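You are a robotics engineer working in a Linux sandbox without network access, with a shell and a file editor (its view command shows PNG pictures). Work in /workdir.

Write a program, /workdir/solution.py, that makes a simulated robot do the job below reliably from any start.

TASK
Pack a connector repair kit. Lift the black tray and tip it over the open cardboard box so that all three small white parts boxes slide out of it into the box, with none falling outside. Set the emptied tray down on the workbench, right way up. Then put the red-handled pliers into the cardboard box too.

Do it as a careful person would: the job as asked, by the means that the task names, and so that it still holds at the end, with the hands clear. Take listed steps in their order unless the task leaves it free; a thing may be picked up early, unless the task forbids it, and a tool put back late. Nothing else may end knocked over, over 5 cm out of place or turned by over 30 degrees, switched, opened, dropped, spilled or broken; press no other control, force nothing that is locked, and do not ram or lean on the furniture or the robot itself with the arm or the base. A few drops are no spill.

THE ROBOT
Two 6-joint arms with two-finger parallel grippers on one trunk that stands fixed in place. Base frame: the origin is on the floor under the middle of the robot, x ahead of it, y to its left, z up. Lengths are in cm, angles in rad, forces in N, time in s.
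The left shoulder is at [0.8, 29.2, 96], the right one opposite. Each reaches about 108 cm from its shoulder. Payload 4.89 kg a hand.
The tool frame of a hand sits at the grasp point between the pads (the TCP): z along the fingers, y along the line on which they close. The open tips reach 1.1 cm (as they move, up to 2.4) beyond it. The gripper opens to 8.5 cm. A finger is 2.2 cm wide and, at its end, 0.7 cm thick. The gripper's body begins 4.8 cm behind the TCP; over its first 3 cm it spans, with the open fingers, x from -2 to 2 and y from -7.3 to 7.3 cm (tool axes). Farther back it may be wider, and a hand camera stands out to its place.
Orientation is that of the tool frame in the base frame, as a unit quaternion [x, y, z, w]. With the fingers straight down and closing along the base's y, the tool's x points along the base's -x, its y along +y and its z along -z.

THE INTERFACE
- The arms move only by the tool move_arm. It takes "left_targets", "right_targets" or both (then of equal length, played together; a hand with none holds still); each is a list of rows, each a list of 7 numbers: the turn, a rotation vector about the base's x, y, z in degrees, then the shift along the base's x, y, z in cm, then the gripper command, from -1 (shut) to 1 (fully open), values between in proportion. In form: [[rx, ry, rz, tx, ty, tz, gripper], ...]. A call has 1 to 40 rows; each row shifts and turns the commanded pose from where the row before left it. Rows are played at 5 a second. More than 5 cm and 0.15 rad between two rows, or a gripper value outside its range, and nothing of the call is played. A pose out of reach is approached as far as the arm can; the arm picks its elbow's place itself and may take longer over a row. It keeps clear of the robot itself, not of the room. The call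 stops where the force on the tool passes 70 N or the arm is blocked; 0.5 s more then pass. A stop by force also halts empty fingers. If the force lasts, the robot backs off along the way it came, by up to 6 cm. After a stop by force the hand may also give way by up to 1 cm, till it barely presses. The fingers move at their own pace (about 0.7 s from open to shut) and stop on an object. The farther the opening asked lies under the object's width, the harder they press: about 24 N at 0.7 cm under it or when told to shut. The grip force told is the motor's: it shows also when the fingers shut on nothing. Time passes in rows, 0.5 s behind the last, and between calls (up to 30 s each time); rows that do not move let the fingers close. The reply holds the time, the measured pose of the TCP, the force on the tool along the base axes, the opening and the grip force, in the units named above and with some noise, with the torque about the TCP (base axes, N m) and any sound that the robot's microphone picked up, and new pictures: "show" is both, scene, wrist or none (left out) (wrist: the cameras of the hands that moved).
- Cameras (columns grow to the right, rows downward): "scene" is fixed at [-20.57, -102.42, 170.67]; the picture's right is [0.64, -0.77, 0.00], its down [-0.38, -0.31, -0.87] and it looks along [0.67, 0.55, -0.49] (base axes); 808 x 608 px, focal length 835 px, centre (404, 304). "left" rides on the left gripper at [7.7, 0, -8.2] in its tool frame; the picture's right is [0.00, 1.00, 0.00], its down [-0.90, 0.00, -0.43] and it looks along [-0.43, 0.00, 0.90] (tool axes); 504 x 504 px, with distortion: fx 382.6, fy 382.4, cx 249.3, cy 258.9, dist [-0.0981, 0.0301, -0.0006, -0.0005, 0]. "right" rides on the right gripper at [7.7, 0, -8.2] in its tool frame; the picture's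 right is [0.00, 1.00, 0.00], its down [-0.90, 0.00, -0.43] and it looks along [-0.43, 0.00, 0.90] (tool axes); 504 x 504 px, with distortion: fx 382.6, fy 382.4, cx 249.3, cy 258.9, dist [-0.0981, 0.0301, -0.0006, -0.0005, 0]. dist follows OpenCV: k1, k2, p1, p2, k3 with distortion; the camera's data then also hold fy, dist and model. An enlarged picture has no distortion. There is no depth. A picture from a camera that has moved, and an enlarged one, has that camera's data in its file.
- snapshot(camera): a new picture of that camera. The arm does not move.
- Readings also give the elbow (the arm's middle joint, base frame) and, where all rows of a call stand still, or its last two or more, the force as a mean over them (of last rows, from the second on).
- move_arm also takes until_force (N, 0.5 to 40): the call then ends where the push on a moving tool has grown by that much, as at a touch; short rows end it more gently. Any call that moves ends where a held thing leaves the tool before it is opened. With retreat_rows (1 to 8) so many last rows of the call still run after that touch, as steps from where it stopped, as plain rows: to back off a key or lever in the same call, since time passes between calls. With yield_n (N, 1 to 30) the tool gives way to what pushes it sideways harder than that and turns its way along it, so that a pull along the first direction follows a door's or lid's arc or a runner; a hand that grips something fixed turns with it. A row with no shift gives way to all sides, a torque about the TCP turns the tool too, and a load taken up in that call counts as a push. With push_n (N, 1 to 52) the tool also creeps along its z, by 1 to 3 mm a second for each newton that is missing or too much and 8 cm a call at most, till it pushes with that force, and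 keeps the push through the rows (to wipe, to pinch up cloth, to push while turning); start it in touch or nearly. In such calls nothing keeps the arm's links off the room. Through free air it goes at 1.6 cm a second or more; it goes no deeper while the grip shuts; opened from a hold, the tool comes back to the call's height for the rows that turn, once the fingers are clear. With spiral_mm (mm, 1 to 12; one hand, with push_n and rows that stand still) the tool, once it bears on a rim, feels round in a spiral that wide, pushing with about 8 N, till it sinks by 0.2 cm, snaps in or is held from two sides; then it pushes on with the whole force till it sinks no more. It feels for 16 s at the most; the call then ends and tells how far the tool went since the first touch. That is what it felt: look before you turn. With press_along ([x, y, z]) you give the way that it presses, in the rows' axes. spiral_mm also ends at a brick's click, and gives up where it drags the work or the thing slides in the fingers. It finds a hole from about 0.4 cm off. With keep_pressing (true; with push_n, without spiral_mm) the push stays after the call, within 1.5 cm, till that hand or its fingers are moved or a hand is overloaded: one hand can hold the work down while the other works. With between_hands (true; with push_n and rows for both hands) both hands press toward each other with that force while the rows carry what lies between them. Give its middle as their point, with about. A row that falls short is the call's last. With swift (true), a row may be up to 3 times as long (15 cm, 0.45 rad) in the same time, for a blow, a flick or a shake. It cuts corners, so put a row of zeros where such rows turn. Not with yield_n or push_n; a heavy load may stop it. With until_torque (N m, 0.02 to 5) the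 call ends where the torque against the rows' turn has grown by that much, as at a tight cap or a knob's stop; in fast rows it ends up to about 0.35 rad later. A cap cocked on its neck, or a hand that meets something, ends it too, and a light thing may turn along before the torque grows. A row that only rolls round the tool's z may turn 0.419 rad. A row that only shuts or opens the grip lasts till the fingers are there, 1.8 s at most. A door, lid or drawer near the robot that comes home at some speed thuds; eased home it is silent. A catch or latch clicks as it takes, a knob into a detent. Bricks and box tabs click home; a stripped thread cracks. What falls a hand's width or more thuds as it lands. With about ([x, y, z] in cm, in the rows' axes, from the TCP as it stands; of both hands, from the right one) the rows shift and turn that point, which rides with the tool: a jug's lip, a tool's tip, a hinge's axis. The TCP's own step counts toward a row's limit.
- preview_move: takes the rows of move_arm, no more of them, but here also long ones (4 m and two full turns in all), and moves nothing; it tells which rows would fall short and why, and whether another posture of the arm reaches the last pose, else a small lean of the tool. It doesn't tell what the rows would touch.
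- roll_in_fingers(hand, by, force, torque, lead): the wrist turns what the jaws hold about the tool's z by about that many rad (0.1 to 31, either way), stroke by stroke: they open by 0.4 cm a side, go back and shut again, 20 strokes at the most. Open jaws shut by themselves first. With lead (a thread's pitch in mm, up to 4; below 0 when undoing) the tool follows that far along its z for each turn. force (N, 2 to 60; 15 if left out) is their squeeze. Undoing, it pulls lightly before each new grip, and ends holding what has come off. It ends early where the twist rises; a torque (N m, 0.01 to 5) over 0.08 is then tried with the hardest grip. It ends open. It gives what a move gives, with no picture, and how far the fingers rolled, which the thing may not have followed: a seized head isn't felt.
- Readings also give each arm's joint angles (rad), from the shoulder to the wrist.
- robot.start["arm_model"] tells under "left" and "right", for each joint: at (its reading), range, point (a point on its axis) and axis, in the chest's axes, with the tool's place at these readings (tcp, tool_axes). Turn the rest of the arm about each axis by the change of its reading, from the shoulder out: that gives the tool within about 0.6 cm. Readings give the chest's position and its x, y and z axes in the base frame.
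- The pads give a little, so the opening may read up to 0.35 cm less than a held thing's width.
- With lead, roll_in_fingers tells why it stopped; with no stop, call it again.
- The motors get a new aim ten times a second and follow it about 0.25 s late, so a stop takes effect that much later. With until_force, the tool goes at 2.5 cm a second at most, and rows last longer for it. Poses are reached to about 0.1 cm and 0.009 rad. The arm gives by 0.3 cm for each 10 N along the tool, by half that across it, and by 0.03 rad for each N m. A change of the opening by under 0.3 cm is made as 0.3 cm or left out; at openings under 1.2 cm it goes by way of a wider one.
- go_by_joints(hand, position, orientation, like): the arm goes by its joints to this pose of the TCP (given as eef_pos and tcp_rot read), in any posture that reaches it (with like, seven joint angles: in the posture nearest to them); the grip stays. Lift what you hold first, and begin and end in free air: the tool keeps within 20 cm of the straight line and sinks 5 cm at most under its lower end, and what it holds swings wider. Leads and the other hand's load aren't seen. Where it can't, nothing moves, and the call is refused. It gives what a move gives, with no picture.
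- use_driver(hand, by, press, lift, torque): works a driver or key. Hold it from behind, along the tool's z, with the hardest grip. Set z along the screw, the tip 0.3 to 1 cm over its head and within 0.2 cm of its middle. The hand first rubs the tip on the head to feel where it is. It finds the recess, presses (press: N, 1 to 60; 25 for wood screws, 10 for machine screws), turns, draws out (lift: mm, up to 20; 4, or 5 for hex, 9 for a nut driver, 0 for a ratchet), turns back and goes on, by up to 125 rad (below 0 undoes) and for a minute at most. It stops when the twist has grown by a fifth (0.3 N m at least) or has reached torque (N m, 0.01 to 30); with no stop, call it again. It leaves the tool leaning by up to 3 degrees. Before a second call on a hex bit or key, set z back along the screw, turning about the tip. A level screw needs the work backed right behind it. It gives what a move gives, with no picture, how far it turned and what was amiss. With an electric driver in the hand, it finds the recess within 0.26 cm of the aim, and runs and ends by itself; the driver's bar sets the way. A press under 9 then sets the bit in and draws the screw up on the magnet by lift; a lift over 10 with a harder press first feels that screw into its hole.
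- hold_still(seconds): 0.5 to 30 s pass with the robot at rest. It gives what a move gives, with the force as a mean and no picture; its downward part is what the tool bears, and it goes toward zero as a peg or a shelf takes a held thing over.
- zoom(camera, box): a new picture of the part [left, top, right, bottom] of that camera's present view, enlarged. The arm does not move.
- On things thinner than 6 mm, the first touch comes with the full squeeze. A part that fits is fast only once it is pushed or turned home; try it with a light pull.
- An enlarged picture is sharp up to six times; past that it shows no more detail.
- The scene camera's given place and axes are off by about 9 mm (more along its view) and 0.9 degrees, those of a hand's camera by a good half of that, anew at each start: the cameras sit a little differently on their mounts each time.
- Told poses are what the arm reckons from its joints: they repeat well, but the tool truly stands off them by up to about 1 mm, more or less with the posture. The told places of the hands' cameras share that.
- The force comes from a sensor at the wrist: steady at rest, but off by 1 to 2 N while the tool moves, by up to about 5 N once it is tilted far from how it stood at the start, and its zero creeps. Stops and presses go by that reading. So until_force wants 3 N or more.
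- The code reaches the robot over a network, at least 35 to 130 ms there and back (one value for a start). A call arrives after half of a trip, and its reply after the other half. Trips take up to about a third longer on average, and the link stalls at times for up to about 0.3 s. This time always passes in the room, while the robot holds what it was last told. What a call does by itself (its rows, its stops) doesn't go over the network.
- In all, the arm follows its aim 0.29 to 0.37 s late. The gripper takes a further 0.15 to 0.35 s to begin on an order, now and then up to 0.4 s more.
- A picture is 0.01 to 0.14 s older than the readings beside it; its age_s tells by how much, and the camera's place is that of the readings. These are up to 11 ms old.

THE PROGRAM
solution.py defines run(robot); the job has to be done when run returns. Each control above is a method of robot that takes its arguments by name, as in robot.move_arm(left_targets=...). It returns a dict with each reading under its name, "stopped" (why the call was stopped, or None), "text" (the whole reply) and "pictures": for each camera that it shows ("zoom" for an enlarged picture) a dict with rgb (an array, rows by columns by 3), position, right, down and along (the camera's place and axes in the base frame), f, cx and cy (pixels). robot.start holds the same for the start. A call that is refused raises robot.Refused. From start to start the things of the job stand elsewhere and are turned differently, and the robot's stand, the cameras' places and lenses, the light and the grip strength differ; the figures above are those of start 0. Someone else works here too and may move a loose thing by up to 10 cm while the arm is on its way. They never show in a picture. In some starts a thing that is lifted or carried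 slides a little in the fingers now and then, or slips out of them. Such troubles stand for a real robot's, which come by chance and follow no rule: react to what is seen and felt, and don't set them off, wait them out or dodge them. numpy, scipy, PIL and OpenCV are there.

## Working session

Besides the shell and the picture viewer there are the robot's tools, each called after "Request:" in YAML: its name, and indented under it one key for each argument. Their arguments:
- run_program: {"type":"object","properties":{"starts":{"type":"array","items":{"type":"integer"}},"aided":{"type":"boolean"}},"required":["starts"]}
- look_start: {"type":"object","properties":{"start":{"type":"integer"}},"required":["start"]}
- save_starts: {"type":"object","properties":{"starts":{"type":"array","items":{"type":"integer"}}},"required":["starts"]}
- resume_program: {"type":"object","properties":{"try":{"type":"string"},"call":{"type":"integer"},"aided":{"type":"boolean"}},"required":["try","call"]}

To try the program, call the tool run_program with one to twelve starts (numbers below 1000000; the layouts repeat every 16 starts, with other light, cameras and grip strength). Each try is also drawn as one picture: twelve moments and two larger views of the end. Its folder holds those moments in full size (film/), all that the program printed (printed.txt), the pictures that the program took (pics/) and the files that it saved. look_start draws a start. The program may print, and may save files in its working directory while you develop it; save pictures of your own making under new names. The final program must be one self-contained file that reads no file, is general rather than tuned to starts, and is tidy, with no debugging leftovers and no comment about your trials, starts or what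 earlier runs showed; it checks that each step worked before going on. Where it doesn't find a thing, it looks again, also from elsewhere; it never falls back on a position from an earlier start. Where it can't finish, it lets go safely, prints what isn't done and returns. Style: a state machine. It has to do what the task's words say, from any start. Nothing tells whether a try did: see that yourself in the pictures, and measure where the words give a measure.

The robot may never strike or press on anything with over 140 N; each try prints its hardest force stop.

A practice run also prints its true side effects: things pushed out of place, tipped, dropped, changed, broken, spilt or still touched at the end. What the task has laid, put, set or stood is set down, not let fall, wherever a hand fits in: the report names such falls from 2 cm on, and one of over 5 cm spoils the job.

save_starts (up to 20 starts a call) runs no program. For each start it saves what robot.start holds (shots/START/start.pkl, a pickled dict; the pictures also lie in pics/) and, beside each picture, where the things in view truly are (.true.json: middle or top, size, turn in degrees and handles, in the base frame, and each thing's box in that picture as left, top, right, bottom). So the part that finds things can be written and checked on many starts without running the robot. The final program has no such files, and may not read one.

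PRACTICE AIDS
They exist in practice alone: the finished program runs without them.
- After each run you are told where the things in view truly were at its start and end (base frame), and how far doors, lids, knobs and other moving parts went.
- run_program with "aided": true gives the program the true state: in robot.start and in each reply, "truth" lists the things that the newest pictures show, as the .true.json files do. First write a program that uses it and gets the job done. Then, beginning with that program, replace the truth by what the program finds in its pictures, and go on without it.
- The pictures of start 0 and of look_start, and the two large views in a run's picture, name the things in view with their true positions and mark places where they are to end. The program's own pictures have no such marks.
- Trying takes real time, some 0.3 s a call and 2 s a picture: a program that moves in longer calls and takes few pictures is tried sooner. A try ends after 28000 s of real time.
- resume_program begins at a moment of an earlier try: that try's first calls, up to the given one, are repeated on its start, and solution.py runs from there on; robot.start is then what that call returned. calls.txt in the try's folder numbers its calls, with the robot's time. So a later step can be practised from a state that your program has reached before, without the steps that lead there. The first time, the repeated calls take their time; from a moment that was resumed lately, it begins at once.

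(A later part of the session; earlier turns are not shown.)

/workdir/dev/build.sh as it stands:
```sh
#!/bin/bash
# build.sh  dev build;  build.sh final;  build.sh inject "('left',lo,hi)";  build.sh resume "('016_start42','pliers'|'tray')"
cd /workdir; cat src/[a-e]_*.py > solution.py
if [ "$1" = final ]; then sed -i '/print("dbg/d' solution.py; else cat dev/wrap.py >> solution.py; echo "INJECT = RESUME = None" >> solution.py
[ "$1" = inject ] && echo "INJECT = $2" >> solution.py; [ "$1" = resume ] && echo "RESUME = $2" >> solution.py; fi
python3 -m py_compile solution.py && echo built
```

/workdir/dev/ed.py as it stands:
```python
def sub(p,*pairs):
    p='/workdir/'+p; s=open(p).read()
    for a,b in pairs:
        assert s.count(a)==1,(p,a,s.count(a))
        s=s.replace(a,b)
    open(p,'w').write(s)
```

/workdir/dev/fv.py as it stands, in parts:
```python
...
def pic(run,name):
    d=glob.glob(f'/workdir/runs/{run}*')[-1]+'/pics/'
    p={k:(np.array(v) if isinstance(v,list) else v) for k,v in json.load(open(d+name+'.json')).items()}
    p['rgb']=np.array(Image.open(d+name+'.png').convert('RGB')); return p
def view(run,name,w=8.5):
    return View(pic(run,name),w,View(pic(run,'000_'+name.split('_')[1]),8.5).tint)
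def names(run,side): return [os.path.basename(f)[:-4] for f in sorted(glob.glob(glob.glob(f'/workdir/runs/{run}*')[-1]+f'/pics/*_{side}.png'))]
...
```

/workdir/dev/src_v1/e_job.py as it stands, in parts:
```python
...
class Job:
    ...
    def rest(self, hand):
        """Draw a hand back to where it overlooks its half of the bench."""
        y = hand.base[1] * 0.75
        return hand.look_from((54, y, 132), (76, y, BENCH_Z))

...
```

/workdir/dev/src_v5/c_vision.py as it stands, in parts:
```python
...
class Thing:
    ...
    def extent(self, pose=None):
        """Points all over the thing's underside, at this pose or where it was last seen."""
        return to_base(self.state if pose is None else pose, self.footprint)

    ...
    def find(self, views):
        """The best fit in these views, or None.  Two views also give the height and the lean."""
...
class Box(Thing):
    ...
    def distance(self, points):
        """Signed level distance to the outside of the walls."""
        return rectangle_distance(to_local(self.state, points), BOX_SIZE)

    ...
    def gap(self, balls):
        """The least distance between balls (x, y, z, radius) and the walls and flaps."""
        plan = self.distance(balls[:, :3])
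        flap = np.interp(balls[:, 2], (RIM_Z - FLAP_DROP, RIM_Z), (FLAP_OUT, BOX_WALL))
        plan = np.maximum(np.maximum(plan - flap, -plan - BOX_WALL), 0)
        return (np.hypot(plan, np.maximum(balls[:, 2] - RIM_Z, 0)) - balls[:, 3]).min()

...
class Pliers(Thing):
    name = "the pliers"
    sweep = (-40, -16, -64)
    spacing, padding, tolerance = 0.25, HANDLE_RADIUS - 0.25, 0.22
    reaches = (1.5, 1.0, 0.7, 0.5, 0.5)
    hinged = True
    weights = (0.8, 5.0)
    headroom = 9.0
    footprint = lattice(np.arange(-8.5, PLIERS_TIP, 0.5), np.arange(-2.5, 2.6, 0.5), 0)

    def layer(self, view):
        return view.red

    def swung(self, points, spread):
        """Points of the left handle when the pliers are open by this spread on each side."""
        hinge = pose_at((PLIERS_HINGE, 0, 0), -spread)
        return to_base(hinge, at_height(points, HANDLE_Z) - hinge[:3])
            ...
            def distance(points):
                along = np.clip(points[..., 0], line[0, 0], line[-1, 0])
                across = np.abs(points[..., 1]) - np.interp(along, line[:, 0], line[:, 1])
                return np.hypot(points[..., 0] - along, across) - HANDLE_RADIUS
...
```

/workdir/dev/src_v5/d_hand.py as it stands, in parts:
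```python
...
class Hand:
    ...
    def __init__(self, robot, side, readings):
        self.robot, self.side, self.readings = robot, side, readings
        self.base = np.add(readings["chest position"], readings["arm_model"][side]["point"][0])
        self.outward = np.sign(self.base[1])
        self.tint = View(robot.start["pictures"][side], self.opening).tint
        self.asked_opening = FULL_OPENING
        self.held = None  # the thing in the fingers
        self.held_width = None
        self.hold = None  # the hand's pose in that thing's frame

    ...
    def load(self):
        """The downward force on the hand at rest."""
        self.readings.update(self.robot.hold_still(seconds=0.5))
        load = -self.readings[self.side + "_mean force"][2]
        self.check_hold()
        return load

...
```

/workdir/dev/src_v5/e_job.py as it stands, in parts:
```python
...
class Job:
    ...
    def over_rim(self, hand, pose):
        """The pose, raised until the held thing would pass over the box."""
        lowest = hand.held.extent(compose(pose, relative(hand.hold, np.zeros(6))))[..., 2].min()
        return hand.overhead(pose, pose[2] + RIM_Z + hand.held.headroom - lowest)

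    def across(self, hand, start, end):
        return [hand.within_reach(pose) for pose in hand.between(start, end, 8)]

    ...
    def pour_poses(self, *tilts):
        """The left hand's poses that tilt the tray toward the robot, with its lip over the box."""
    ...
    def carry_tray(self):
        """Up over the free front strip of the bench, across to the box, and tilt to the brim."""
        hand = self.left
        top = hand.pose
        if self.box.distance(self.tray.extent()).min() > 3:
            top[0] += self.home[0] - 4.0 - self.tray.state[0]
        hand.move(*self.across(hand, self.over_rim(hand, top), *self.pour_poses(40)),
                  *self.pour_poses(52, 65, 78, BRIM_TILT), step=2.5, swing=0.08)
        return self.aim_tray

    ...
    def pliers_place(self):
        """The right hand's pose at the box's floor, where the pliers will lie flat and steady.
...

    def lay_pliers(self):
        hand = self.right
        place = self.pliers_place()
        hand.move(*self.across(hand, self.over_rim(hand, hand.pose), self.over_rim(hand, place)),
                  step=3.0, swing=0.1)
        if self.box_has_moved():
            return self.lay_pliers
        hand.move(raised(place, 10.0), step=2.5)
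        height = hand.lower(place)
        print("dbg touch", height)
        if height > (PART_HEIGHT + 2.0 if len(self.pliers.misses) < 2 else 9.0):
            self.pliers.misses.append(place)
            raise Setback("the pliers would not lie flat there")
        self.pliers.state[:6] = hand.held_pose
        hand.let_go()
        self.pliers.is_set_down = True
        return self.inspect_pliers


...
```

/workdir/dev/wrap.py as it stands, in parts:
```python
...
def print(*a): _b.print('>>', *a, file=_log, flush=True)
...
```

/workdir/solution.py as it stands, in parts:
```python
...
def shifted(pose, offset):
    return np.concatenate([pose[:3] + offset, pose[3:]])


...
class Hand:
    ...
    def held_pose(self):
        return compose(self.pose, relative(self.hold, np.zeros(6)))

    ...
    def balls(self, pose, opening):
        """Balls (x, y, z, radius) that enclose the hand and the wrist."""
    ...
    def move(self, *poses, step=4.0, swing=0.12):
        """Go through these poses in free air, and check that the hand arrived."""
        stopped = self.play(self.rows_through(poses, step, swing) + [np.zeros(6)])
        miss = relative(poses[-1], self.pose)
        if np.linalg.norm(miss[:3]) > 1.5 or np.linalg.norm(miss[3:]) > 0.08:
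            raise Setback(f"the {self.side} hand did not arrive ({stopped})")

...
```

```bash
cd /workdir && ls; ls runs 2>/dev/null | tail -30; cat dev/wrap.py; cat dev/ends.py
```

```text
__pycache__
dev
pics
runs
shots
solution.py
src
start0
028_start224
028_start225
028_start226
028_start227
028_start228
028_start229
028_start230
028_start231
028_start232
028_start233
028_start234
028_start235
029_start236
029_start237
029_start238
029_start239
029_start240
029_start241
029_start242
029_start243
029_start244
029_start245
029_start246
029_start247
030_start242
031_start244
032_start244
033_start244
034_start244
035_start244


# ---- development wrapper
import builtins as _b, pickle as _pk, sys as _sys, traceback as _tb
_log = open('log.txt', 'w')
def print(*a): _b.print('>>', *a, file=_log, flush=True)
class _Spy:
    def __init__(s, robot):
        s._r = robot; s.start = dict(robot.start)
        if RESUME:
            import json; from PIL import Image
            def old(c):
                d = f'/workdir/runs/{RESUME[0]}/pics/000_{c}'
                return dict(json.load(open(d + '.json')), rgb=np.array(Image.open(d + '.png').convert('RGB')))
            s.start['pictures'] = {c: {k: np.array(v) if isinstance(v, list) else v for k, v in old(c).items()} for c in ('left', 'right')}
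            s.start['arm_model'] = _pk.load(open('/workdir/shots/0/start.pkl', 'rb'))['arm_model']
            if RESUME[1] == 'pliers': Job.survey = lambda job: (job.open_items.pop('tray'), job.inspect_box)[1]
        robot = s; s.Refused = s._r.Refused; s.n = 0; s.last = {}; s.w = {'left':8.5,'right':8.5}; s.pics = [dict(n=0, name=['start'], cam=c, pic=robot.start['pictures'][c], truth=robot.start.get('truth'), w=8.5) for c in ('left','right')]
        s.rng = np.random.default_rng(int(abs(sum(robot.start['left_eef_pos'])) * 100)); s.left = int(s.rng.integers(*INJECT[1:3])) if INJECT else None
    def inject(s, f, k):
        key = INJECT[0] + '_targets'; rows = k.get(key)
        if rows is None or s.left is None or rows[0][6] > -1 or not 0.1 < s.w[INJECT[0]] < 6 or k.get('until_force'): return f(**k)
        if len(INJECT) > 3:
            ys = s.pos[INJECT[0]][1] + np.cumsum([r[4] for r in rows])
            near = np.abs(ys - s.last['open cardboard box'][0][1]) - 13.9 < s.left
            if not near.any() or s.pos[INJECT[0]][2] < 79: return f(**k)
            n, s.left = int(near.argmax()) + 1, None
            rows = rows[:n] + [[0.] * 6 + [-1.]] * 6; n += 4
        elif s.left >= len(rows):
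            s.left -= len(rows); return f(**k)
        else: n, s.left = s.left, None
        grip = 2 * (s.w[INJECT[0]] + (1.0 if INJECT[0] == 'left' else 1.5)) / 8.5 - 1
        n = max(0, n - 3)
        rows = rows[:n] + [r[:6] + [grip] for r in (rows + [[0.] * 7] * 4)[n:n + 4]]
        f(**{key: rows[:40]}); r = f(**{key: [[0.] * 6 + [-1.]] * 2}); r = dict(r); r['stopped'] = 'INJECT'
        return r
    def __getattr__(s, name):
        f = getattr(s._r, name)
        def call(**k):
            r = s.inject(f, k) if name == 'move_arm' and INJECT else f(**k); s.n += 1
            s.pos = {h: r.get(h + '_eef_pos') for h in s.w} if 'left_eef_pos' in r else s.pos
            s.w.update({h: r[h+'_gripper_width'] for h in s.w if h+'_gripper_width' in r})
            fr = _sys._getframe(1); names = []
            while fr and fr.f_code.co_name != 'run':
                names.append(fr.f_code.co_name); fr = fr.f_back
            line = f"{s.n} {'<'.join(n for n in names if n not in ('play','call'))} "
            hs = ['left'] if 'left_targets' in k else ['right'] if 'right_targets' in k else ['left', 'right'] if name == 'hold_still' else []
            for h in hs:
                line += f"t={r['t']} {h[0]} {r[h+'_eef_pos']} F{r.get(h+'_mean force') or r[h+'_wrist_force']} T{r[h+'_wrist_torque']} w{r[h+'_gripper_width']} "
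            if r.get('stopped'): line += 'STOP ' + r['stopped'][:110]
            if r.get('heard'): line += ' HEARD ' + str(r['heard'])
            for c, p in (r.get('pictures') or {}).items():
                s.pics.append(dict(n=s.n, name=names, cam=c, pic=p, truth=r.get('truth'), w=s.w.get(c)))
            pb = [(t['centre'], t['tilt']) for t in r.get('truth') or [] if t['name'] == 'parts box']
            for t in r.get('truth') or []:
                if t['name'] in ('black tray', 'pliers', 'open cardboard box'):
                    v = (t['centre'], t['yaw'], t['tilt'])
                    if s.last.get(t['name']) != v: line += f"\n      {t['name']} {v}"
                    s.last[t['name']] = v
            if len(pb) == 3 and pb != s.last.get('pb'): line += f"\n      parts {pb}"; s.last['pb'] = pb
            _b.print(line, file=_log, flush=True)
            return r
        return call
_run = run
def run(robot):
    spy = _Spy(robot)
    try: _run(spy)
    except Exception: print(_tb.format_exc()); raise
    finally: _pk.dump(spy.pics, open('pics.pkl', 'wb'))
import sys,glob
from PIL import Image, ImageDraw
ds=sorted(glob.glob(f'/workdir/runs/{sys.argv[1]}*'),key=lambda f:int(f.split('start')[1]))
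W,H=400,300
im=Image.new('RGB',(4*W,H*((len(ds)+3)//4)))
for i,d in enumerate(ds):
    p=Image.open(d+'/film.png').convert('RGB').crop((54,600,586,1000)).resize((W,H))
    fs=sorted(glob.glob(d+'/film/*'))
    if len(sys.argv)>2: p=Image.open(fs[int(sys.argv[2])]).convert('RGB').resize((W,H))
    ImageDraw.Draw(p).text((4,4),d.split('/')[-1],fill='white')
    im.paste(p,(i%4*W,i//4*H))
im.save('/tmp/a.png')
```

```bash
cd /workdir/runs && for d in 022_* 023_* 027_* 028_* 029_*; do n=$(grep -c slipped $d/printed.txt); if [ $n -gt 0 ]; then echo "$d: $(grep slipped $d/printed.txt | awk '{print $1}' | tr '\n' ' ')"; fi; done; ls 029_start244; head -c 1500 029_start244/calls.txt; cat 029_start244/printed.txt
```

```text
022_start202: set_tray_down: 
022_start203: grip_tray: grip_tray: 
022_start205: set_tray_down: 
022_start209: grip_tray: lay_pliers: grip_pliers: lay_pliers: 
022_start211: set_tray_down: set_tray_down: 
023_start212: grip_pliers: 
023_start216: carry_tray: grip_tray: set_tray_down: 
023_start217: lay_pliers: 
023_start219: grip_pliers: 
023_start223: set_tray_down: grip_pliers: 
027_start216: set_tray_down: 
028_start226: lay_pliers: lay_pliers: 
028_start229: carry_tray: set_tray_down: 
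028_start231: lay_pliers: 
028_start234: grip_pliers: grip_pliers: lay_pliers: 
029_start236: carry_tray: grip_pliers: lay_pliers: grip_pliers: 
029_start239: lay_pliers: 
029_start240: grip_tray: set_tray_down: lay_pliers: lay_pliers: 
029_start241: set_tray_down: 
029_start242: lay_pliers: lay_pliers: 
029_start244: carry_tray: grip_tray: set_tray_down: set_tray_down: set_tray_down: grip_tray: 
029_start247: set_tray_down: 
calls.txt
film
film.png
pics
printed.txt
solution.py
1 2.6 s move_arm
2 5.3 s move_arm
3 5.5 s snapshot
4 7.4 s move_arm
5 7.6 s snapshot
6 9.2 s move_arm
7 9.3 s snapshot
8 12.8 s move_arm
9 12.9 s snapshot
10 14.2 s move_arm
11 14.3 s snapshot
12 16.6 s move_arm
13 16.7 s snapshot
14 18.5 s move_arm
15 18.6 s snapshot
16 23.9 s move_arm
17 24.1 s snapshot
18 24.3 s snapshot
19 26.5 s move_arm
20 29.2 s move_arm
21 30.4 s move_arm
22 31.5 s hold_still
23 33.2 s move_arm
24 34.8 s move_arm
25 35.9 s hold_still
26 38.1 s move_arm
27 39.2 s hold_still
28 40.9 s move_arm
29 42.3 s move_arm
30 46.0 s move_arm
31 46.1 s snapshot
32 47.9 s move_arm
33 48.0 s snapshot
34 54.1 s move_arm
35 54.3 s snapshot
36 54.5 s snapshot
37 56.7 s move_arm
38 59.4 s move_arm
39 60.6 s move_arm
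40 61.7 s hold_still
41 63.4 s move_arm
42 65.2 s move_arm
43 66.4 s hold_still
44 67.9 s move_arm
45 70.0 s move_arm
46 73.6 s move_arm
47 73.7 s snapshot
48 75.5 s move_arm
49 75.6 s snapshot
50 81.6 s move_arm
51 81.8 s snapshot
52 82.0 s snapshot
53 84.2 s move_arm
54 87.0 s move_arm
55 88.1 s move_arm
56 89.2 s hold_still
57 90.8 s move_arm
58 92.3 s move_arm
59 93.5 s hold_still
60 101.7 s move_arm
61 101.9 s snapshot
62 105.9 s move_arm
63 108.6 s move_arm
64 113.2 s move_arm
65 114.3 s hold_still
66 115.8 s move_arm
67 117.5 s move_arm
68 121.2 s move_arm
69 121.4 s snapshot
70 123.0 s move_arm
71 123.2 s snapshot
72 128.5 s move_arm
73 128.9 s snapshot
74 129.1 s snapshot
75 130.7 s move_arm
76 133.4 s move_arm
77 134.5 s move_arm
78 135.7 s hold_sticarry_tray: the tray slipped out of the fingers
grip_tray: the tray slipped out of the fingers
set_tray_down: the tray slipped out of the fingers
set_tray_down: the tray slipped out of the fingers
set_tray_down: the tray slipped out of the fingers
grip_tray: the tray slipped out of the fingers
grip_pliers: a close look did not show the pliers in the same place
Done.
```

```bash
cd /workdir/runs && python3 - <<'E'
import glob,re
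for f in sorted(glob.glob('0*/log.txt')):
    if int(f[:3]) in (15,17,21): continue
    cur=''; out=[]
    for l in open(f):
        if not l.startswith(' '): cur=l
        m=re.match(r'\s+pliers \(\[(.*?)\], (.*?), (.*?)\)',l)
        if m:
            c=[float(x) for x in m.group(1).split(',')]
            if c[2]>85: out.append((round(c[2]),m.group(3)))
    t=[l.strip() for l in open(f) if 'dbg touch' in l]
    if out or t: print(f,out,[x[13:18] for x in t])
E
```

```text
009_start1/log.txt [(100, '1'), (94, '1')] []
010_start0/log.txt [(100, '5'), (94, '5')] []
010_start2/log.txt [(100, '1'), (100, '1'), (95, '1')] []
010_start3/log.txt [(100, '1'), (94, '1')] []
010_start4/log.txt [(100, '0'), (100, '0'), (100, '0'), (94, '1')] []
010_start5/log.txt [(100, '1'), (95, '1')] []
010_start6/log.txt [(100, '177'), (100, '177'), (100, '177'), (94, '176')] []
012_start10/log.txt [(101, '1'), (101, '1'), (95, '1')] []
012_start13/log.txt [(100, '1'), (100, '1'), (94, '1')] []
012_start14/log.txt [(101, '1'), (101, '1'), (94, '1')] []
012_start15/log.txt [(100, '4'), (94, '3')] []
012_start16/log.txt [(100, '1'), (95, '1')] []
012_start17/log.txt [(100, '1'), (100, '1'), (94, '1')] []
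012_start19/log.txt [(100, '4'), (94, '4')] []
012_start8/log.txt [(100, '1'), (100, '1'), (94, '0')] []
012_start9/log.txt [(100, '2'), (95, '1')] []
013_start0/log.txt [(100, '1'), (86, '1')] ['3.579']
013_start1/log.txt [(100, '1'), (86, '1')] ['3.649']
014_start10/log.txt [(100, '1'), (86, '1')] ['3.569']
014_start11/log.txt [(100, '6'), (86, '7')] ['3.620']
014_start12/log.txt [(100, '1'), (86, '2')] ['3.620']
014_start15/log.txt [(100, '2'), (86, '2')] ['3.640']
014_start17/log.txt [(100, '1'), (86, '1')] ['3.610']
014_start18/log.txt [(100, '1'), (100, '1'), (86, '1')] ['3.560']
014_start19/log.txt [(100, '5'), (86, '4')] ['3.599']
014_start6/log.txt [(100, '169'), (86, '169')] ['3.670']
014_start7/log.txt [(100, '1'), (86, '1')] ['3.609']
014_start8/log.txt [(100, '1'), (100, '1'), (86, '1')] ['3.579']
016_start36/log.txt [(100, '1'), (86, '1')] ['3.609']
016_start37/log.txt [(100, '5'), (86, '4')] ['3.629']
016_start38/log.txt [(100, '3'), (86, '4')] ['3.569']
016_start39/log.txt [(100, '1'), (86, '1')] ['3.590']
016_start40/log.txt [(100, '1'), (86, '1')] ['3.610']
016_start41/log.txt [(100, '1'), (100, '1'), (86, '2')] ['3.609']
016_start43/log.txt [(100, '1'), (86, '1'), (100, '22'), (86, '22')] ['6.439', '3.539']
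016_start44/log.txt [(100, '1'), (86, '1')] ['3.599']
016_start45/log.txt [(99, '36'), (100, '25')] []
016_start46/log.txt [(100, '1'), (100, '1'), (86, '2')] ['3.569']
016_start47/log.txt [(100, '1'), (86, '1')] ['3.580']
018_start42/log.txt [(101, '179'), (86, '179')] ['3.589']
019_start42/log.txt [(101, '176'), (86, '176')] ['3.590']
020_start45/log.txt [(101, '1'), (86, '1')] ['3.590']
025_start214/log.txt [(101, '1'), (86, '1')] ['3.569']
026_start29/log.txt [(101, '1'), (86, '1')] ['0.070']
```

```bash
cd /workdir && cat dev/fv.py; ls runs/029_start242/pics | head -80 | tr '\n' ' '
```

```text
# views from a final-build run folder
import sys,json,glob,os,numpy as np,cv2
from PIL import Image
src=''.join(open(f).read() for f in sorted(glob.glob('/workdir/src/[a-e]_*.py')))
exec(compile(src,'sol','exec'))
def pic(run,name):
    d=glob.glob(f'/workdir/runs/{run}*')[-1]+'/pics/'
    p={k:(np.array(v) if isinstance(v,list) else v) for k,v in json.load(open(d+name+'.json')).items()}
    p['rgb']=np.array(Image.open(d+name+'.png').convert('RGB')); return p
def view(run,name,w=8.5):
    return View(pic(run,name),w,View(pic(run,'000_'+name.split('_')[1]),8.5).tint)
def names(run,side): return [os.path.basename(f)[:-4] for f in sorted(glob.glob(glob.glob(f'/workdir/runs/{run}*')[-1]+f'/pics/*_{side}.png'))]
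def overlay(v,thing,state,reach=0.5,img=None):
    im=(v.picture['rgb'] if img is None else img).copy()
    ve=thing.vertices(state); m,n,o,seen,found=thing.edges(v,ve,reach); P=m@ve
    c,r=v.pixels(P)
    for x,y,s,f,oo in zip(c,r,seen,found,o):
        cv2.circle(im,(int(x),int(y)),2,(0,255,0) if f and abs(oo)<thing.tolerance else (255,0,0) if s else (0,0,255),-1)
    return im
def show(ims,cols=3,out='/tmp/a.png'):
    while len(ims)%cols: ims.append(np.zeros_like(ims[0]))
    Image.fromarray(np.vstack([np.hstack(ims[i:i+cols]) for i in range(0,len(ims),cols)])).save(out)
000_left.json 000_left.png 000_right.json 000_right.png 000_scene.json 000_scene.png 004_right.json 004_right.png 006_right.json 006_right.png 008_right.json 008_right.png 011_right.json 011_right.png 013_left.json 013_left.png 015_left.json 015_left.png 018_left.json 018_left.png 021_left.json 021_left.png 022_right.json 022_right.png 034_right.json 034_right.png 049_left.json 049_left.png 052_left.json 052_left.png 054_right.json 054_right.png 057_right.json 057_right.png 059_left.json 059_left.png 062_right.json 062_right.png 064_right.json 064_right.png 066_right.json 066_right.png 069_right.json 069_right.png 070_left.json 070_left.png 085_right.json 085_right.png 087_right.json 087_right.png 090_right.json 090_right.png 091_left.json 091_left.png 105_right.json 105_right.png 108_right.json 108_right.png 110_right.json 110_right.png 112_right.json 112_right.png 115_right.json 115_right.png 117_right.json 117_right.png 119_right.json 119_right.png 122_right.json 122_right.png 124_right.json 124_right.png 126_right.json 126_right.png 128_right.json 128_right.png 131_right.json 131_right.png 133_right.json 133_right.png 
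```

```bash
cd /workdir/dev && cat > slips.py <<'E'
from fv import *
from multiprocessing import Pool
def job(run):
    ns=names(run,'right'); out=[]
    vs={}
    b=Box(); 
    for i in range(1,len(ns)-1):
        p=pic(run,ns[i]); q=pic(run,ns[i+1])
        if abs(p['position'][2]-116)<1.5 and abs(q['position'][2]-116)<1.5 and int(ns[i+1][:3])-int(ns[i][:3])==2:
            P=Pliers(None); f=P.find([view(run,ns[i]),view(run,ns[i+1])])
            if f and f.support>0.6: out.append((ns[i][:3],np.round(f.state[[0,1,2]],1).tolist(),round(np.degrees(f.state[5])),round(f.state[6],2)))
    return run,out
runs=['022_start209','023_start217','028_start226','028_start231','028_start234','029_start236','029_start239','029_start240','029_start242']
with Pool(4) as p:
    for r,o in p.map(job,runs):
        print(r,[l.split(':')[0] for l in open('/workdir/runs/'+r+'/printed.txt') if 'pliers slipped' in l])
        for x in o: print('   ',x)
E
nproc; python3 slips.py
```

```text
2
022_start209 ['lay_pliers', 'grip_pliers', 'lay_pliers']
    ('084', [81.1, -31.1, 75.0], 74, np.float64(0.01))
    ('106', [81.0, -30.5, 75.0], 80, np.float64(0.01))
    ('126', [80.8, -30.4, 75.0], 83, np.float64(0.01))
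    ('147', [83.1, -30.4, 75.0], 94, np.float64(0.01))
    ('172', [84.1, -4.9, 78.6], 104, np.float64(0.01))
023_start217 ['lay_pliers']
    ('063', [80.9, -45.3, 75.0], 249, np.float64(0.01))
    ('085', [81.5, -44.9, 75.0], 245, np.float64(0.01))
    ('112', [79.1, -3.4, 78.7], 271, np.float64(0.01))
028_start226 ['lay_pliers', 'lay_pliers']
    ('062', [80.8, -54.7, 75.0], 65, np.float64(0.01))
    ('083', [79.1, -40.4, 75.0], 299, np.float64(0.01))
028_start231 ['lay_pliers']
    ('062', [78.2, -34.8, 75.0], 183, np.float64(0.01))
    ('111', [73.9, -3.8, 78.8], 271, np.float64(0.01))
028_start234 ['grip_pliers', 'grip_pliers', 'lay_pliers']
    ('062', [72.3, -30.5, 75.0], -4, np.float64(0.01))
    ('070', [76.2, -27.0, 75.0], 16, np.float64(0.01))
    ('093', [76.4, -32.8, 75.0], 12, np.float64(0.02))
    ('112', [76.8, -33.3, 75.0], 8, np.float64(0.01))
    ('132', [75.8, -39.6, 75.0], 301, np.float64(0.03))
    ('157', [71.5, -4.5, 78.7], 271, np.float64(0.01))
029_start236 ['grip_pliers', 'lay_pliers', 'grip_pliers']
    ('086', [84.5, -63.1, 75.0], 170, np.float64(0.0))
    ('106', [85.1, -63.2, 75.0], 169, np.float64(0.01))
    ('127', [86.2, -62.8, 75.0], 173, np.float64(0.01))
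    ('145', [86.1, -63.2, 75.0], 175, np.float64(0.01))
    ('170', [84.4, -11.8, 78.7], 88, np.float64(0.0))
029_start239 ['lay_pliers']
    ('062', [69.4, -31.0, 75.0], 117, np.float64(0.01))
029_start240 ['lay_pliers', 'lay_pliers']
    ('103', [83.1, -58.3, 75.0], 224, np.float64(0.01))
    ('122', [84.7, -59.9, 75.0], 231, np.float64(0.01))
    ('143', [85.7, -60.8, 75.0], 224, np.float64(0.01))
    ('168', [76.3, -7.6, 78.7], 255, np.float64(0.01))
029_start242 ['lay_pliers', 'lay_pliers']
    ('064', [79.4, -53.9, 75.0], 65, np.float64(0.01))
    ('085', [77.8, -39.6, 75.0], 86, np.float64(0.01))
```

View /workdir/start0/pics/000_scene.png

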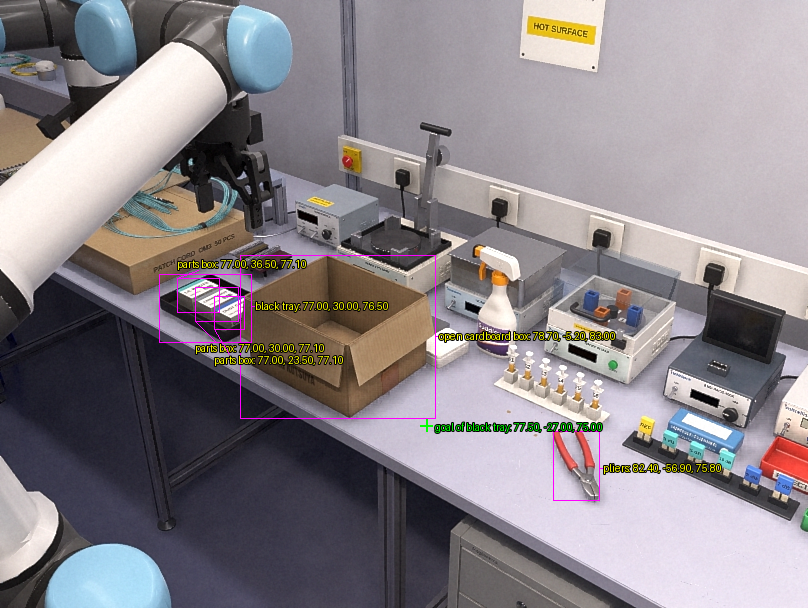

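```bash
cd /workdir && python3 - <<'E'
import json,glob
for s in range(0,16):
    fs=glob.glob(f'shots/{s}/pics/*scene.true.json')+glob.glob(f'shots/{s}/*scene.true.json')
    if not fs: continue
    t=json.load(open(fs[0]))
    if isinstance(t,dict): t=t.get('things',t)
    print(s,' | '.join(f"{x['name'][:12]} {[round(v) for v in x.get('centre',x.get('top',[]))][:2]}" for x in t if x['name']!='parts box'))
    if s==0: print([(x['name'],x.get('size')) for x in t])
E
```

```text
0 black tray [77, 30] | open cardboa [79, -5] | workbench [78, -27] | pliers [82, -57]
[('black tray', [22.5, 15.0, 3.0]), ('open cardboard box', [30.8, 26.7, 16.0]), ('parts box', [7.5, 5.5, 3.5]), ('parts box', [7.5, 5.5, 3.5]), ('parts box', [7.5, 5.5, 3.5]), ('workbench', [150.0, 25.0]), ('pliers', [17.3, 4.0, 1.6])]
1 black tray [82, 30] | open cardboa [84, -5] | workbench [82, -27] | pliers [82, -32]
2 black tray [77, 25] | open cardboa [79, -10] | workbench [78, -32] | pliers [81, -54]
3 black tray [77, 30] | open cardboa [79, -5] | workbench [78, -27] | pliers [68, -52]
4 black tray [72, 30] | open cardboa [74, -5] | workbench [72, -27] | pliers [77, -34]
5 black tray [77, 25] | open cardboa [79, -10] | workbench [78, -32] | pliers [86, -33]
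6 black tray [72, 35] | open cardboa [74, 0] | workbench [72, -22] | pliers [73, -39]
7 black tray [72, 30] | open cardboa [74, -5] | workbench [72, -27] | pliers [77, -34]
8 black tray [77, 30] | open cardboa [79, -5] | workbench [78, -27] | pliers [81, -49]
9 black tray [77, 30] | open cardboa [79, -5] | workbench [78, -27] | pliers [80, -46]
10 black tray [72, 30] | open cardboa [74, -5] | workbench [72, -27] | pliers [73, -31]
11 black tray [82, 25] | open cardboa [84, -10] | workbench [82, -32] | pliers [76, -33]
12 black tray [82, 25] | open cardboa [84, -10] | workbench [82, -32] | pliers [84, -62]
13 black tray [72, 35] | open cardboa [74, 0] | workbench [72, -22] | pliers [81, -46]
14 black tray [72, 30] | open cardboa [74, -5] | workbench [72, -27] | pliers [68, -55]
15 black tray [72, 30] | open cardboa [74, -5] | workbench [72, -27] | pliers [70, -31]
```

```bash
cd /workdir && cat dev/probe.py; sed -n 20,32p runs/029_start236/calls.txt; cat runs/029_start236/printed.txt; sed -n 24,30p runs/028_start229/calls.txt; sed -n 78,142p runs/029_start244/calls.txt | tr '\n' ';'
```

```text
def run(robot):
    s = robot.start
    for h in ("left", "right"):
        print(h, s.get(h + "_eef_pos"), s.get(h + "_gripper_width"), s.get(h + "_wrist_force"), s.get(h + "_wrist_torque"), s.get(h + "_grasp_force"))
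    print(s.get("stopped"), s.get("heard"))
    for c in ("scene", "left", "right"):
        r = robot.snapshot(camera=c)
    print([(t["name"], t["centre"], t["yaw"], t["tilt"]) for t in r["truth"] if t["name"] in ("pliers", "black tray")])
20 28.1 s move_arm
21 29.2 s move_arm
22 30.2 s hold_still
23 31.9 s move_arm
24 33.4 s move_arm
25 34.5 s hold_still
26 35.7 s move_arm
27 36.7 s hold_still
28 38.2 s move_arm
29 39.9 s move_arm
30 43.6 s move_arm
31 43.7 s snapshot
32 45.2 s move_arm
carry_tray: the tray slipped out of the fingers
grip_pliers: the pliers slipped out of the fingers
lay_pliers: the pliers slipped out of the fingers
grip_pliers: the pliers slipped out of the fingers
Done.
24 33.6 s move_arm
25 34.7 s hold_still
26 36.3 s move_arm
27 37.4 s hold_still
28 39.2 s move_arm
29 40.7 s move_arm
30 44.4 s move_arm
78 135.7 s hold_still;79 137.2 s move_arm;80 138.8 s move_arm;81 139.9 s hold_still;82 141.8 s move_arm;83 142.9 s hold_still;84 144.4 s move_arm;85 145.8 s move_arm;86 149.5 s move_arm;87 149.6 s snapshot;88 151.4 s move_arm;89 151.5 s snapshot;90 156.9 s move_arm;91 157.3 s snapshot;92 157.5 s snapshot;93 159.6 s move_arm;94 162.4 s move_arm;95 163.6 s move_arm;96 164.7 s hold_still;97 166.4 s move_arm;98 168.0 s move_arm;99 169.1 s hold_still;100 170.8 s move_arm;101 172.1 s hold_still;102 173.7 s move_arm;103 175.2 s move_arm;104 178.9 s move_arm;105 179.3 s snapshot;106 181.0 s move_arm;107 181.2 s snapshot;108 186.5 s move_arm;109 186.7 s snapshot;110 186.9 s snapshot;111 188.5 s move_arm;112 191.3 s move_arm;113 192.4 s move_arm;114 193.5 s hold_still;115 195.3 s move_arm;116 196.9 s move_arm;117 198.1 s hold_still;118 199.6 s move_arm;119 201.7 s move_arm;120 205.4 s move_arm;121 205.6 s snapshot;122 208.0 s move_arm;123 208.2 s snapshot;124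 214.2 s move_arm;125 214.4 s snapshot;126 214.6 s snapshot;127 216.2 s move_arm;128 218.9 s move_arm;129 220.1 s move_arm;130 221.2 s hold_still;131 222.8 s move_arm;132 224.3 s move_arm;133 225.4 s hold_still;134 230.2 s move_arm;135 233.3 s move_arm;136 234.9 s move_arm;137 236.6 s move_arm;138 238.7 s move_arm;139 242.5 s move_arm;140 242.6 s snapshot;141 244.2 s move_arm;142 244.3 s snapshot;
```

```bash
cd /workdir && cp dev/probe.py solution.py; sed -n 24,30p runs/023_start216/calls.txt; head -3 runs/023_start216/printed.txt
```

```text
24 37.3 s snapshot
25 39.5 s move_arm
26 43.1 s move_arm
27 43.3 s snapshot
28 45.0 s move_arm
29 45.1 s snapshot
30 50.4 s move_arm
grip_tray: a close look did not show the tray in the same place
grip_tray: a close look did not show the tray in the same place
grip_tray: a close look did not show the tray in the same place
```

Request:
resume_program:
  try: "028_start229"
  call: 27
  aided: true

```text
start 229: the program ran to its end; ended at 38 s after 3 calls; force stops 0; side effects: none; picture: runs/036_start229/film.png
truly, at the start (base frame, cm): black tray middle [77.0, 25.0, 76.5], turned -90.0 degrees; open cardboard box middle [78.7, -10.2, 83.0], turned -90.0 degrees; parts box middle [77.0, 31.5, 77.1], turned 0.0 degrees; parts box middle [77.0, 25.0, 77.1], turned 0.0 degrees; parts box middle [77.0, 18.5, 77.1], turned 0.0 degrees; workbench top [77.5, -32.0, 75.0], turned -90.0 degrees; pliers middle [85.8, -32.9, 75.8], turned 171.0 degrees
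truly, at the end (base frame, cm): black tray middle [78.0, 25.2, 76.5], turned -91.0 degrees; open cardboard box middle [78.7, -10.2, 83.0], turned -90.0 degrees; parts box middle [76.1, 31.3, 77.1], turned -4.0 degrees; parts box middle [74.6, 25.2, 77.1], turned -1.0 degrees; parts box middle [74.7, 18.4, 77.1], turned -1.0 degrees; workbench top [77.5, -32.0, 75.0], turned -90.0 degrees; pliers middle [85.8, -32.9, 75.8], turned 171.0 degrees; empty curing fixture middle [97.5, 33.4, 77.3], turned -90.0 degrees; lapping pad middle [98.0, 17.5, 75.2], turned -90.0 degrees; ferrule polisher power switch middle [104.9, 13.5, 78.4], turned to -0.0 degrees (shut 0.0, open 48.0); lapping pad middle [98.0, 3.0, 75.2], turned -70.0 degrees; ferrule polisher start button middle [105.6, 2.2, 79.2], slid to -0.0 (shut 0.0, open 0.3); temperature controller heat dial middle [114.8, 27.6, 79.6], turned to 80.0 degrees (shut 0.0, open 240.0); ferrule polisher time dial middle [104.8, -2.5, 78.7], turned to 0.0 degrees (shut 0.0, open 160.0); polisher platen middle [115.0, 5.0, 84.2], turned to -0.0 degrees (shut 0.0, open 360.0); large cable hank middle [94.1, 63.1, 86.6], turned -90.0 degrees
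truly, parts that move: water spray bottle trigger turns from 0 (shut) to 20 (open) degrees: -0 at the start, -0 to -0 on the way, -0 at the end; ferrule polisher power switch turns from 0 (shut) to 48 (open) degrees: -0 at the start, -0 to -0 on the way, -0 at the end; ferrule polisher start button slides from 0 (shut) to 3 (open) mm: -0 at the start, -0 to -0 on the way, -0 at the end; temperature controller heat dial turns from 0 (shut) to 240 (open) degrees: 80 at the start, 80 to 80 on the way, 80 at the end; temperature controller heater switch turns from 0 (shut) to 48 (open) degrees: -0 at the start, -0 to -0 on the way, -0 at the end; temperature controller power switch turns from 0 (shut) to 48 (open) degrees: -0 at the start, -0 to -0 on the way, -0 at the end; polisher platen turns from 0 (shut) to 360 (open) degrees: -0 at the start, -0 to -0 on the way, -0 at the end; ferrule polisher time dial turns from 0 (shut) to 160 (open) degrees: 0 at the start, 0 to 0 on the way, 0 at the end
left [81.12, 24.55, 93.82] 0.0 [-0.5, 0.6, 0.5] [-0.08, -0.08, 0.01] 19.7
right [70.33, -36.05, 126.73] 8.51 [0.1, 1.0, 0.1] [-0.12, -0.01, -0.02] 0.0
None None
[('black tray', [78.0, 25.2, 76.5], -91.0, 0), ('pliers', [85.8, -32.9, 75.8], 171.0, 1)]
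```

```bash
cd /workdir/dev && python3 - <<'E'
from ed import sub
sub('src/c_vision.py',("    headroom = 9.0\n","    headroom = 5.5\n"))
sub('src/e_job.py',
('''    def across(self, hand, start, end):
''','''    def lifted(self, hand, x):
        """The hand's pose over the rim's height, with the held thing at this x if the box allows."""
        shift = np.array([x - hand.held_pose[0], 0, 0])
        swept = hand.held.extent(hand.held_pose) + np.linspace(0 * shift, shift, 3)[:, None, None]
        top = shifted(hand.pose, shift)
        is_clear = self.box.distance(swept).min() > 3 and self.box.gap(hand.balls(top, hand.opening)) > 0
        return self.over_rim(hand, top if is_clear else hand.pose)

    def across(self, hand, start, end):
'''),
('''        top = hand.pose
        if self.box.distance(self.tray.extent()).min() > 3:
            top[0] += self.home[0] - 4.0 - self.tray.state[0]
        hand.move(*self.across(hand, self.over_rim(hand, top), *self.pour_poses(40)),
''','''        hand.move(*self.across(hand, self.lifted(hand, self.home[0] - 4.0), *self.pour_poses(40)),
'''),
('''    def lay_pliers(self):
        hand = self.right
        place = self.pliers_place()
        hand.move(*self.across(hand, self.over_rim(hand, hand.pose), self.over_rim(hand, place)),
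''','''    def lay_pliers(self):
        """Up and away from the bench's edge, across to the box, and down until they rest."""
        hand = self.right
        place = self.pliers_place()
        hand.move(*self.across(hand, self.lifted(hand, self.box.state[0]), self.over_rim(hand, place)),
'''))
E
cd /workdir; awk 'length>105{print FILENAME": "FNR": "length}' src/*.py; awk '{if(length>m)m=length}END{print m}' src/*.py; dev/build.sh
```

```text
105
built
```

```bash
cd /workdir && dev/build.sh final && grep -c dbg solution.py
```

```text
built
0
```

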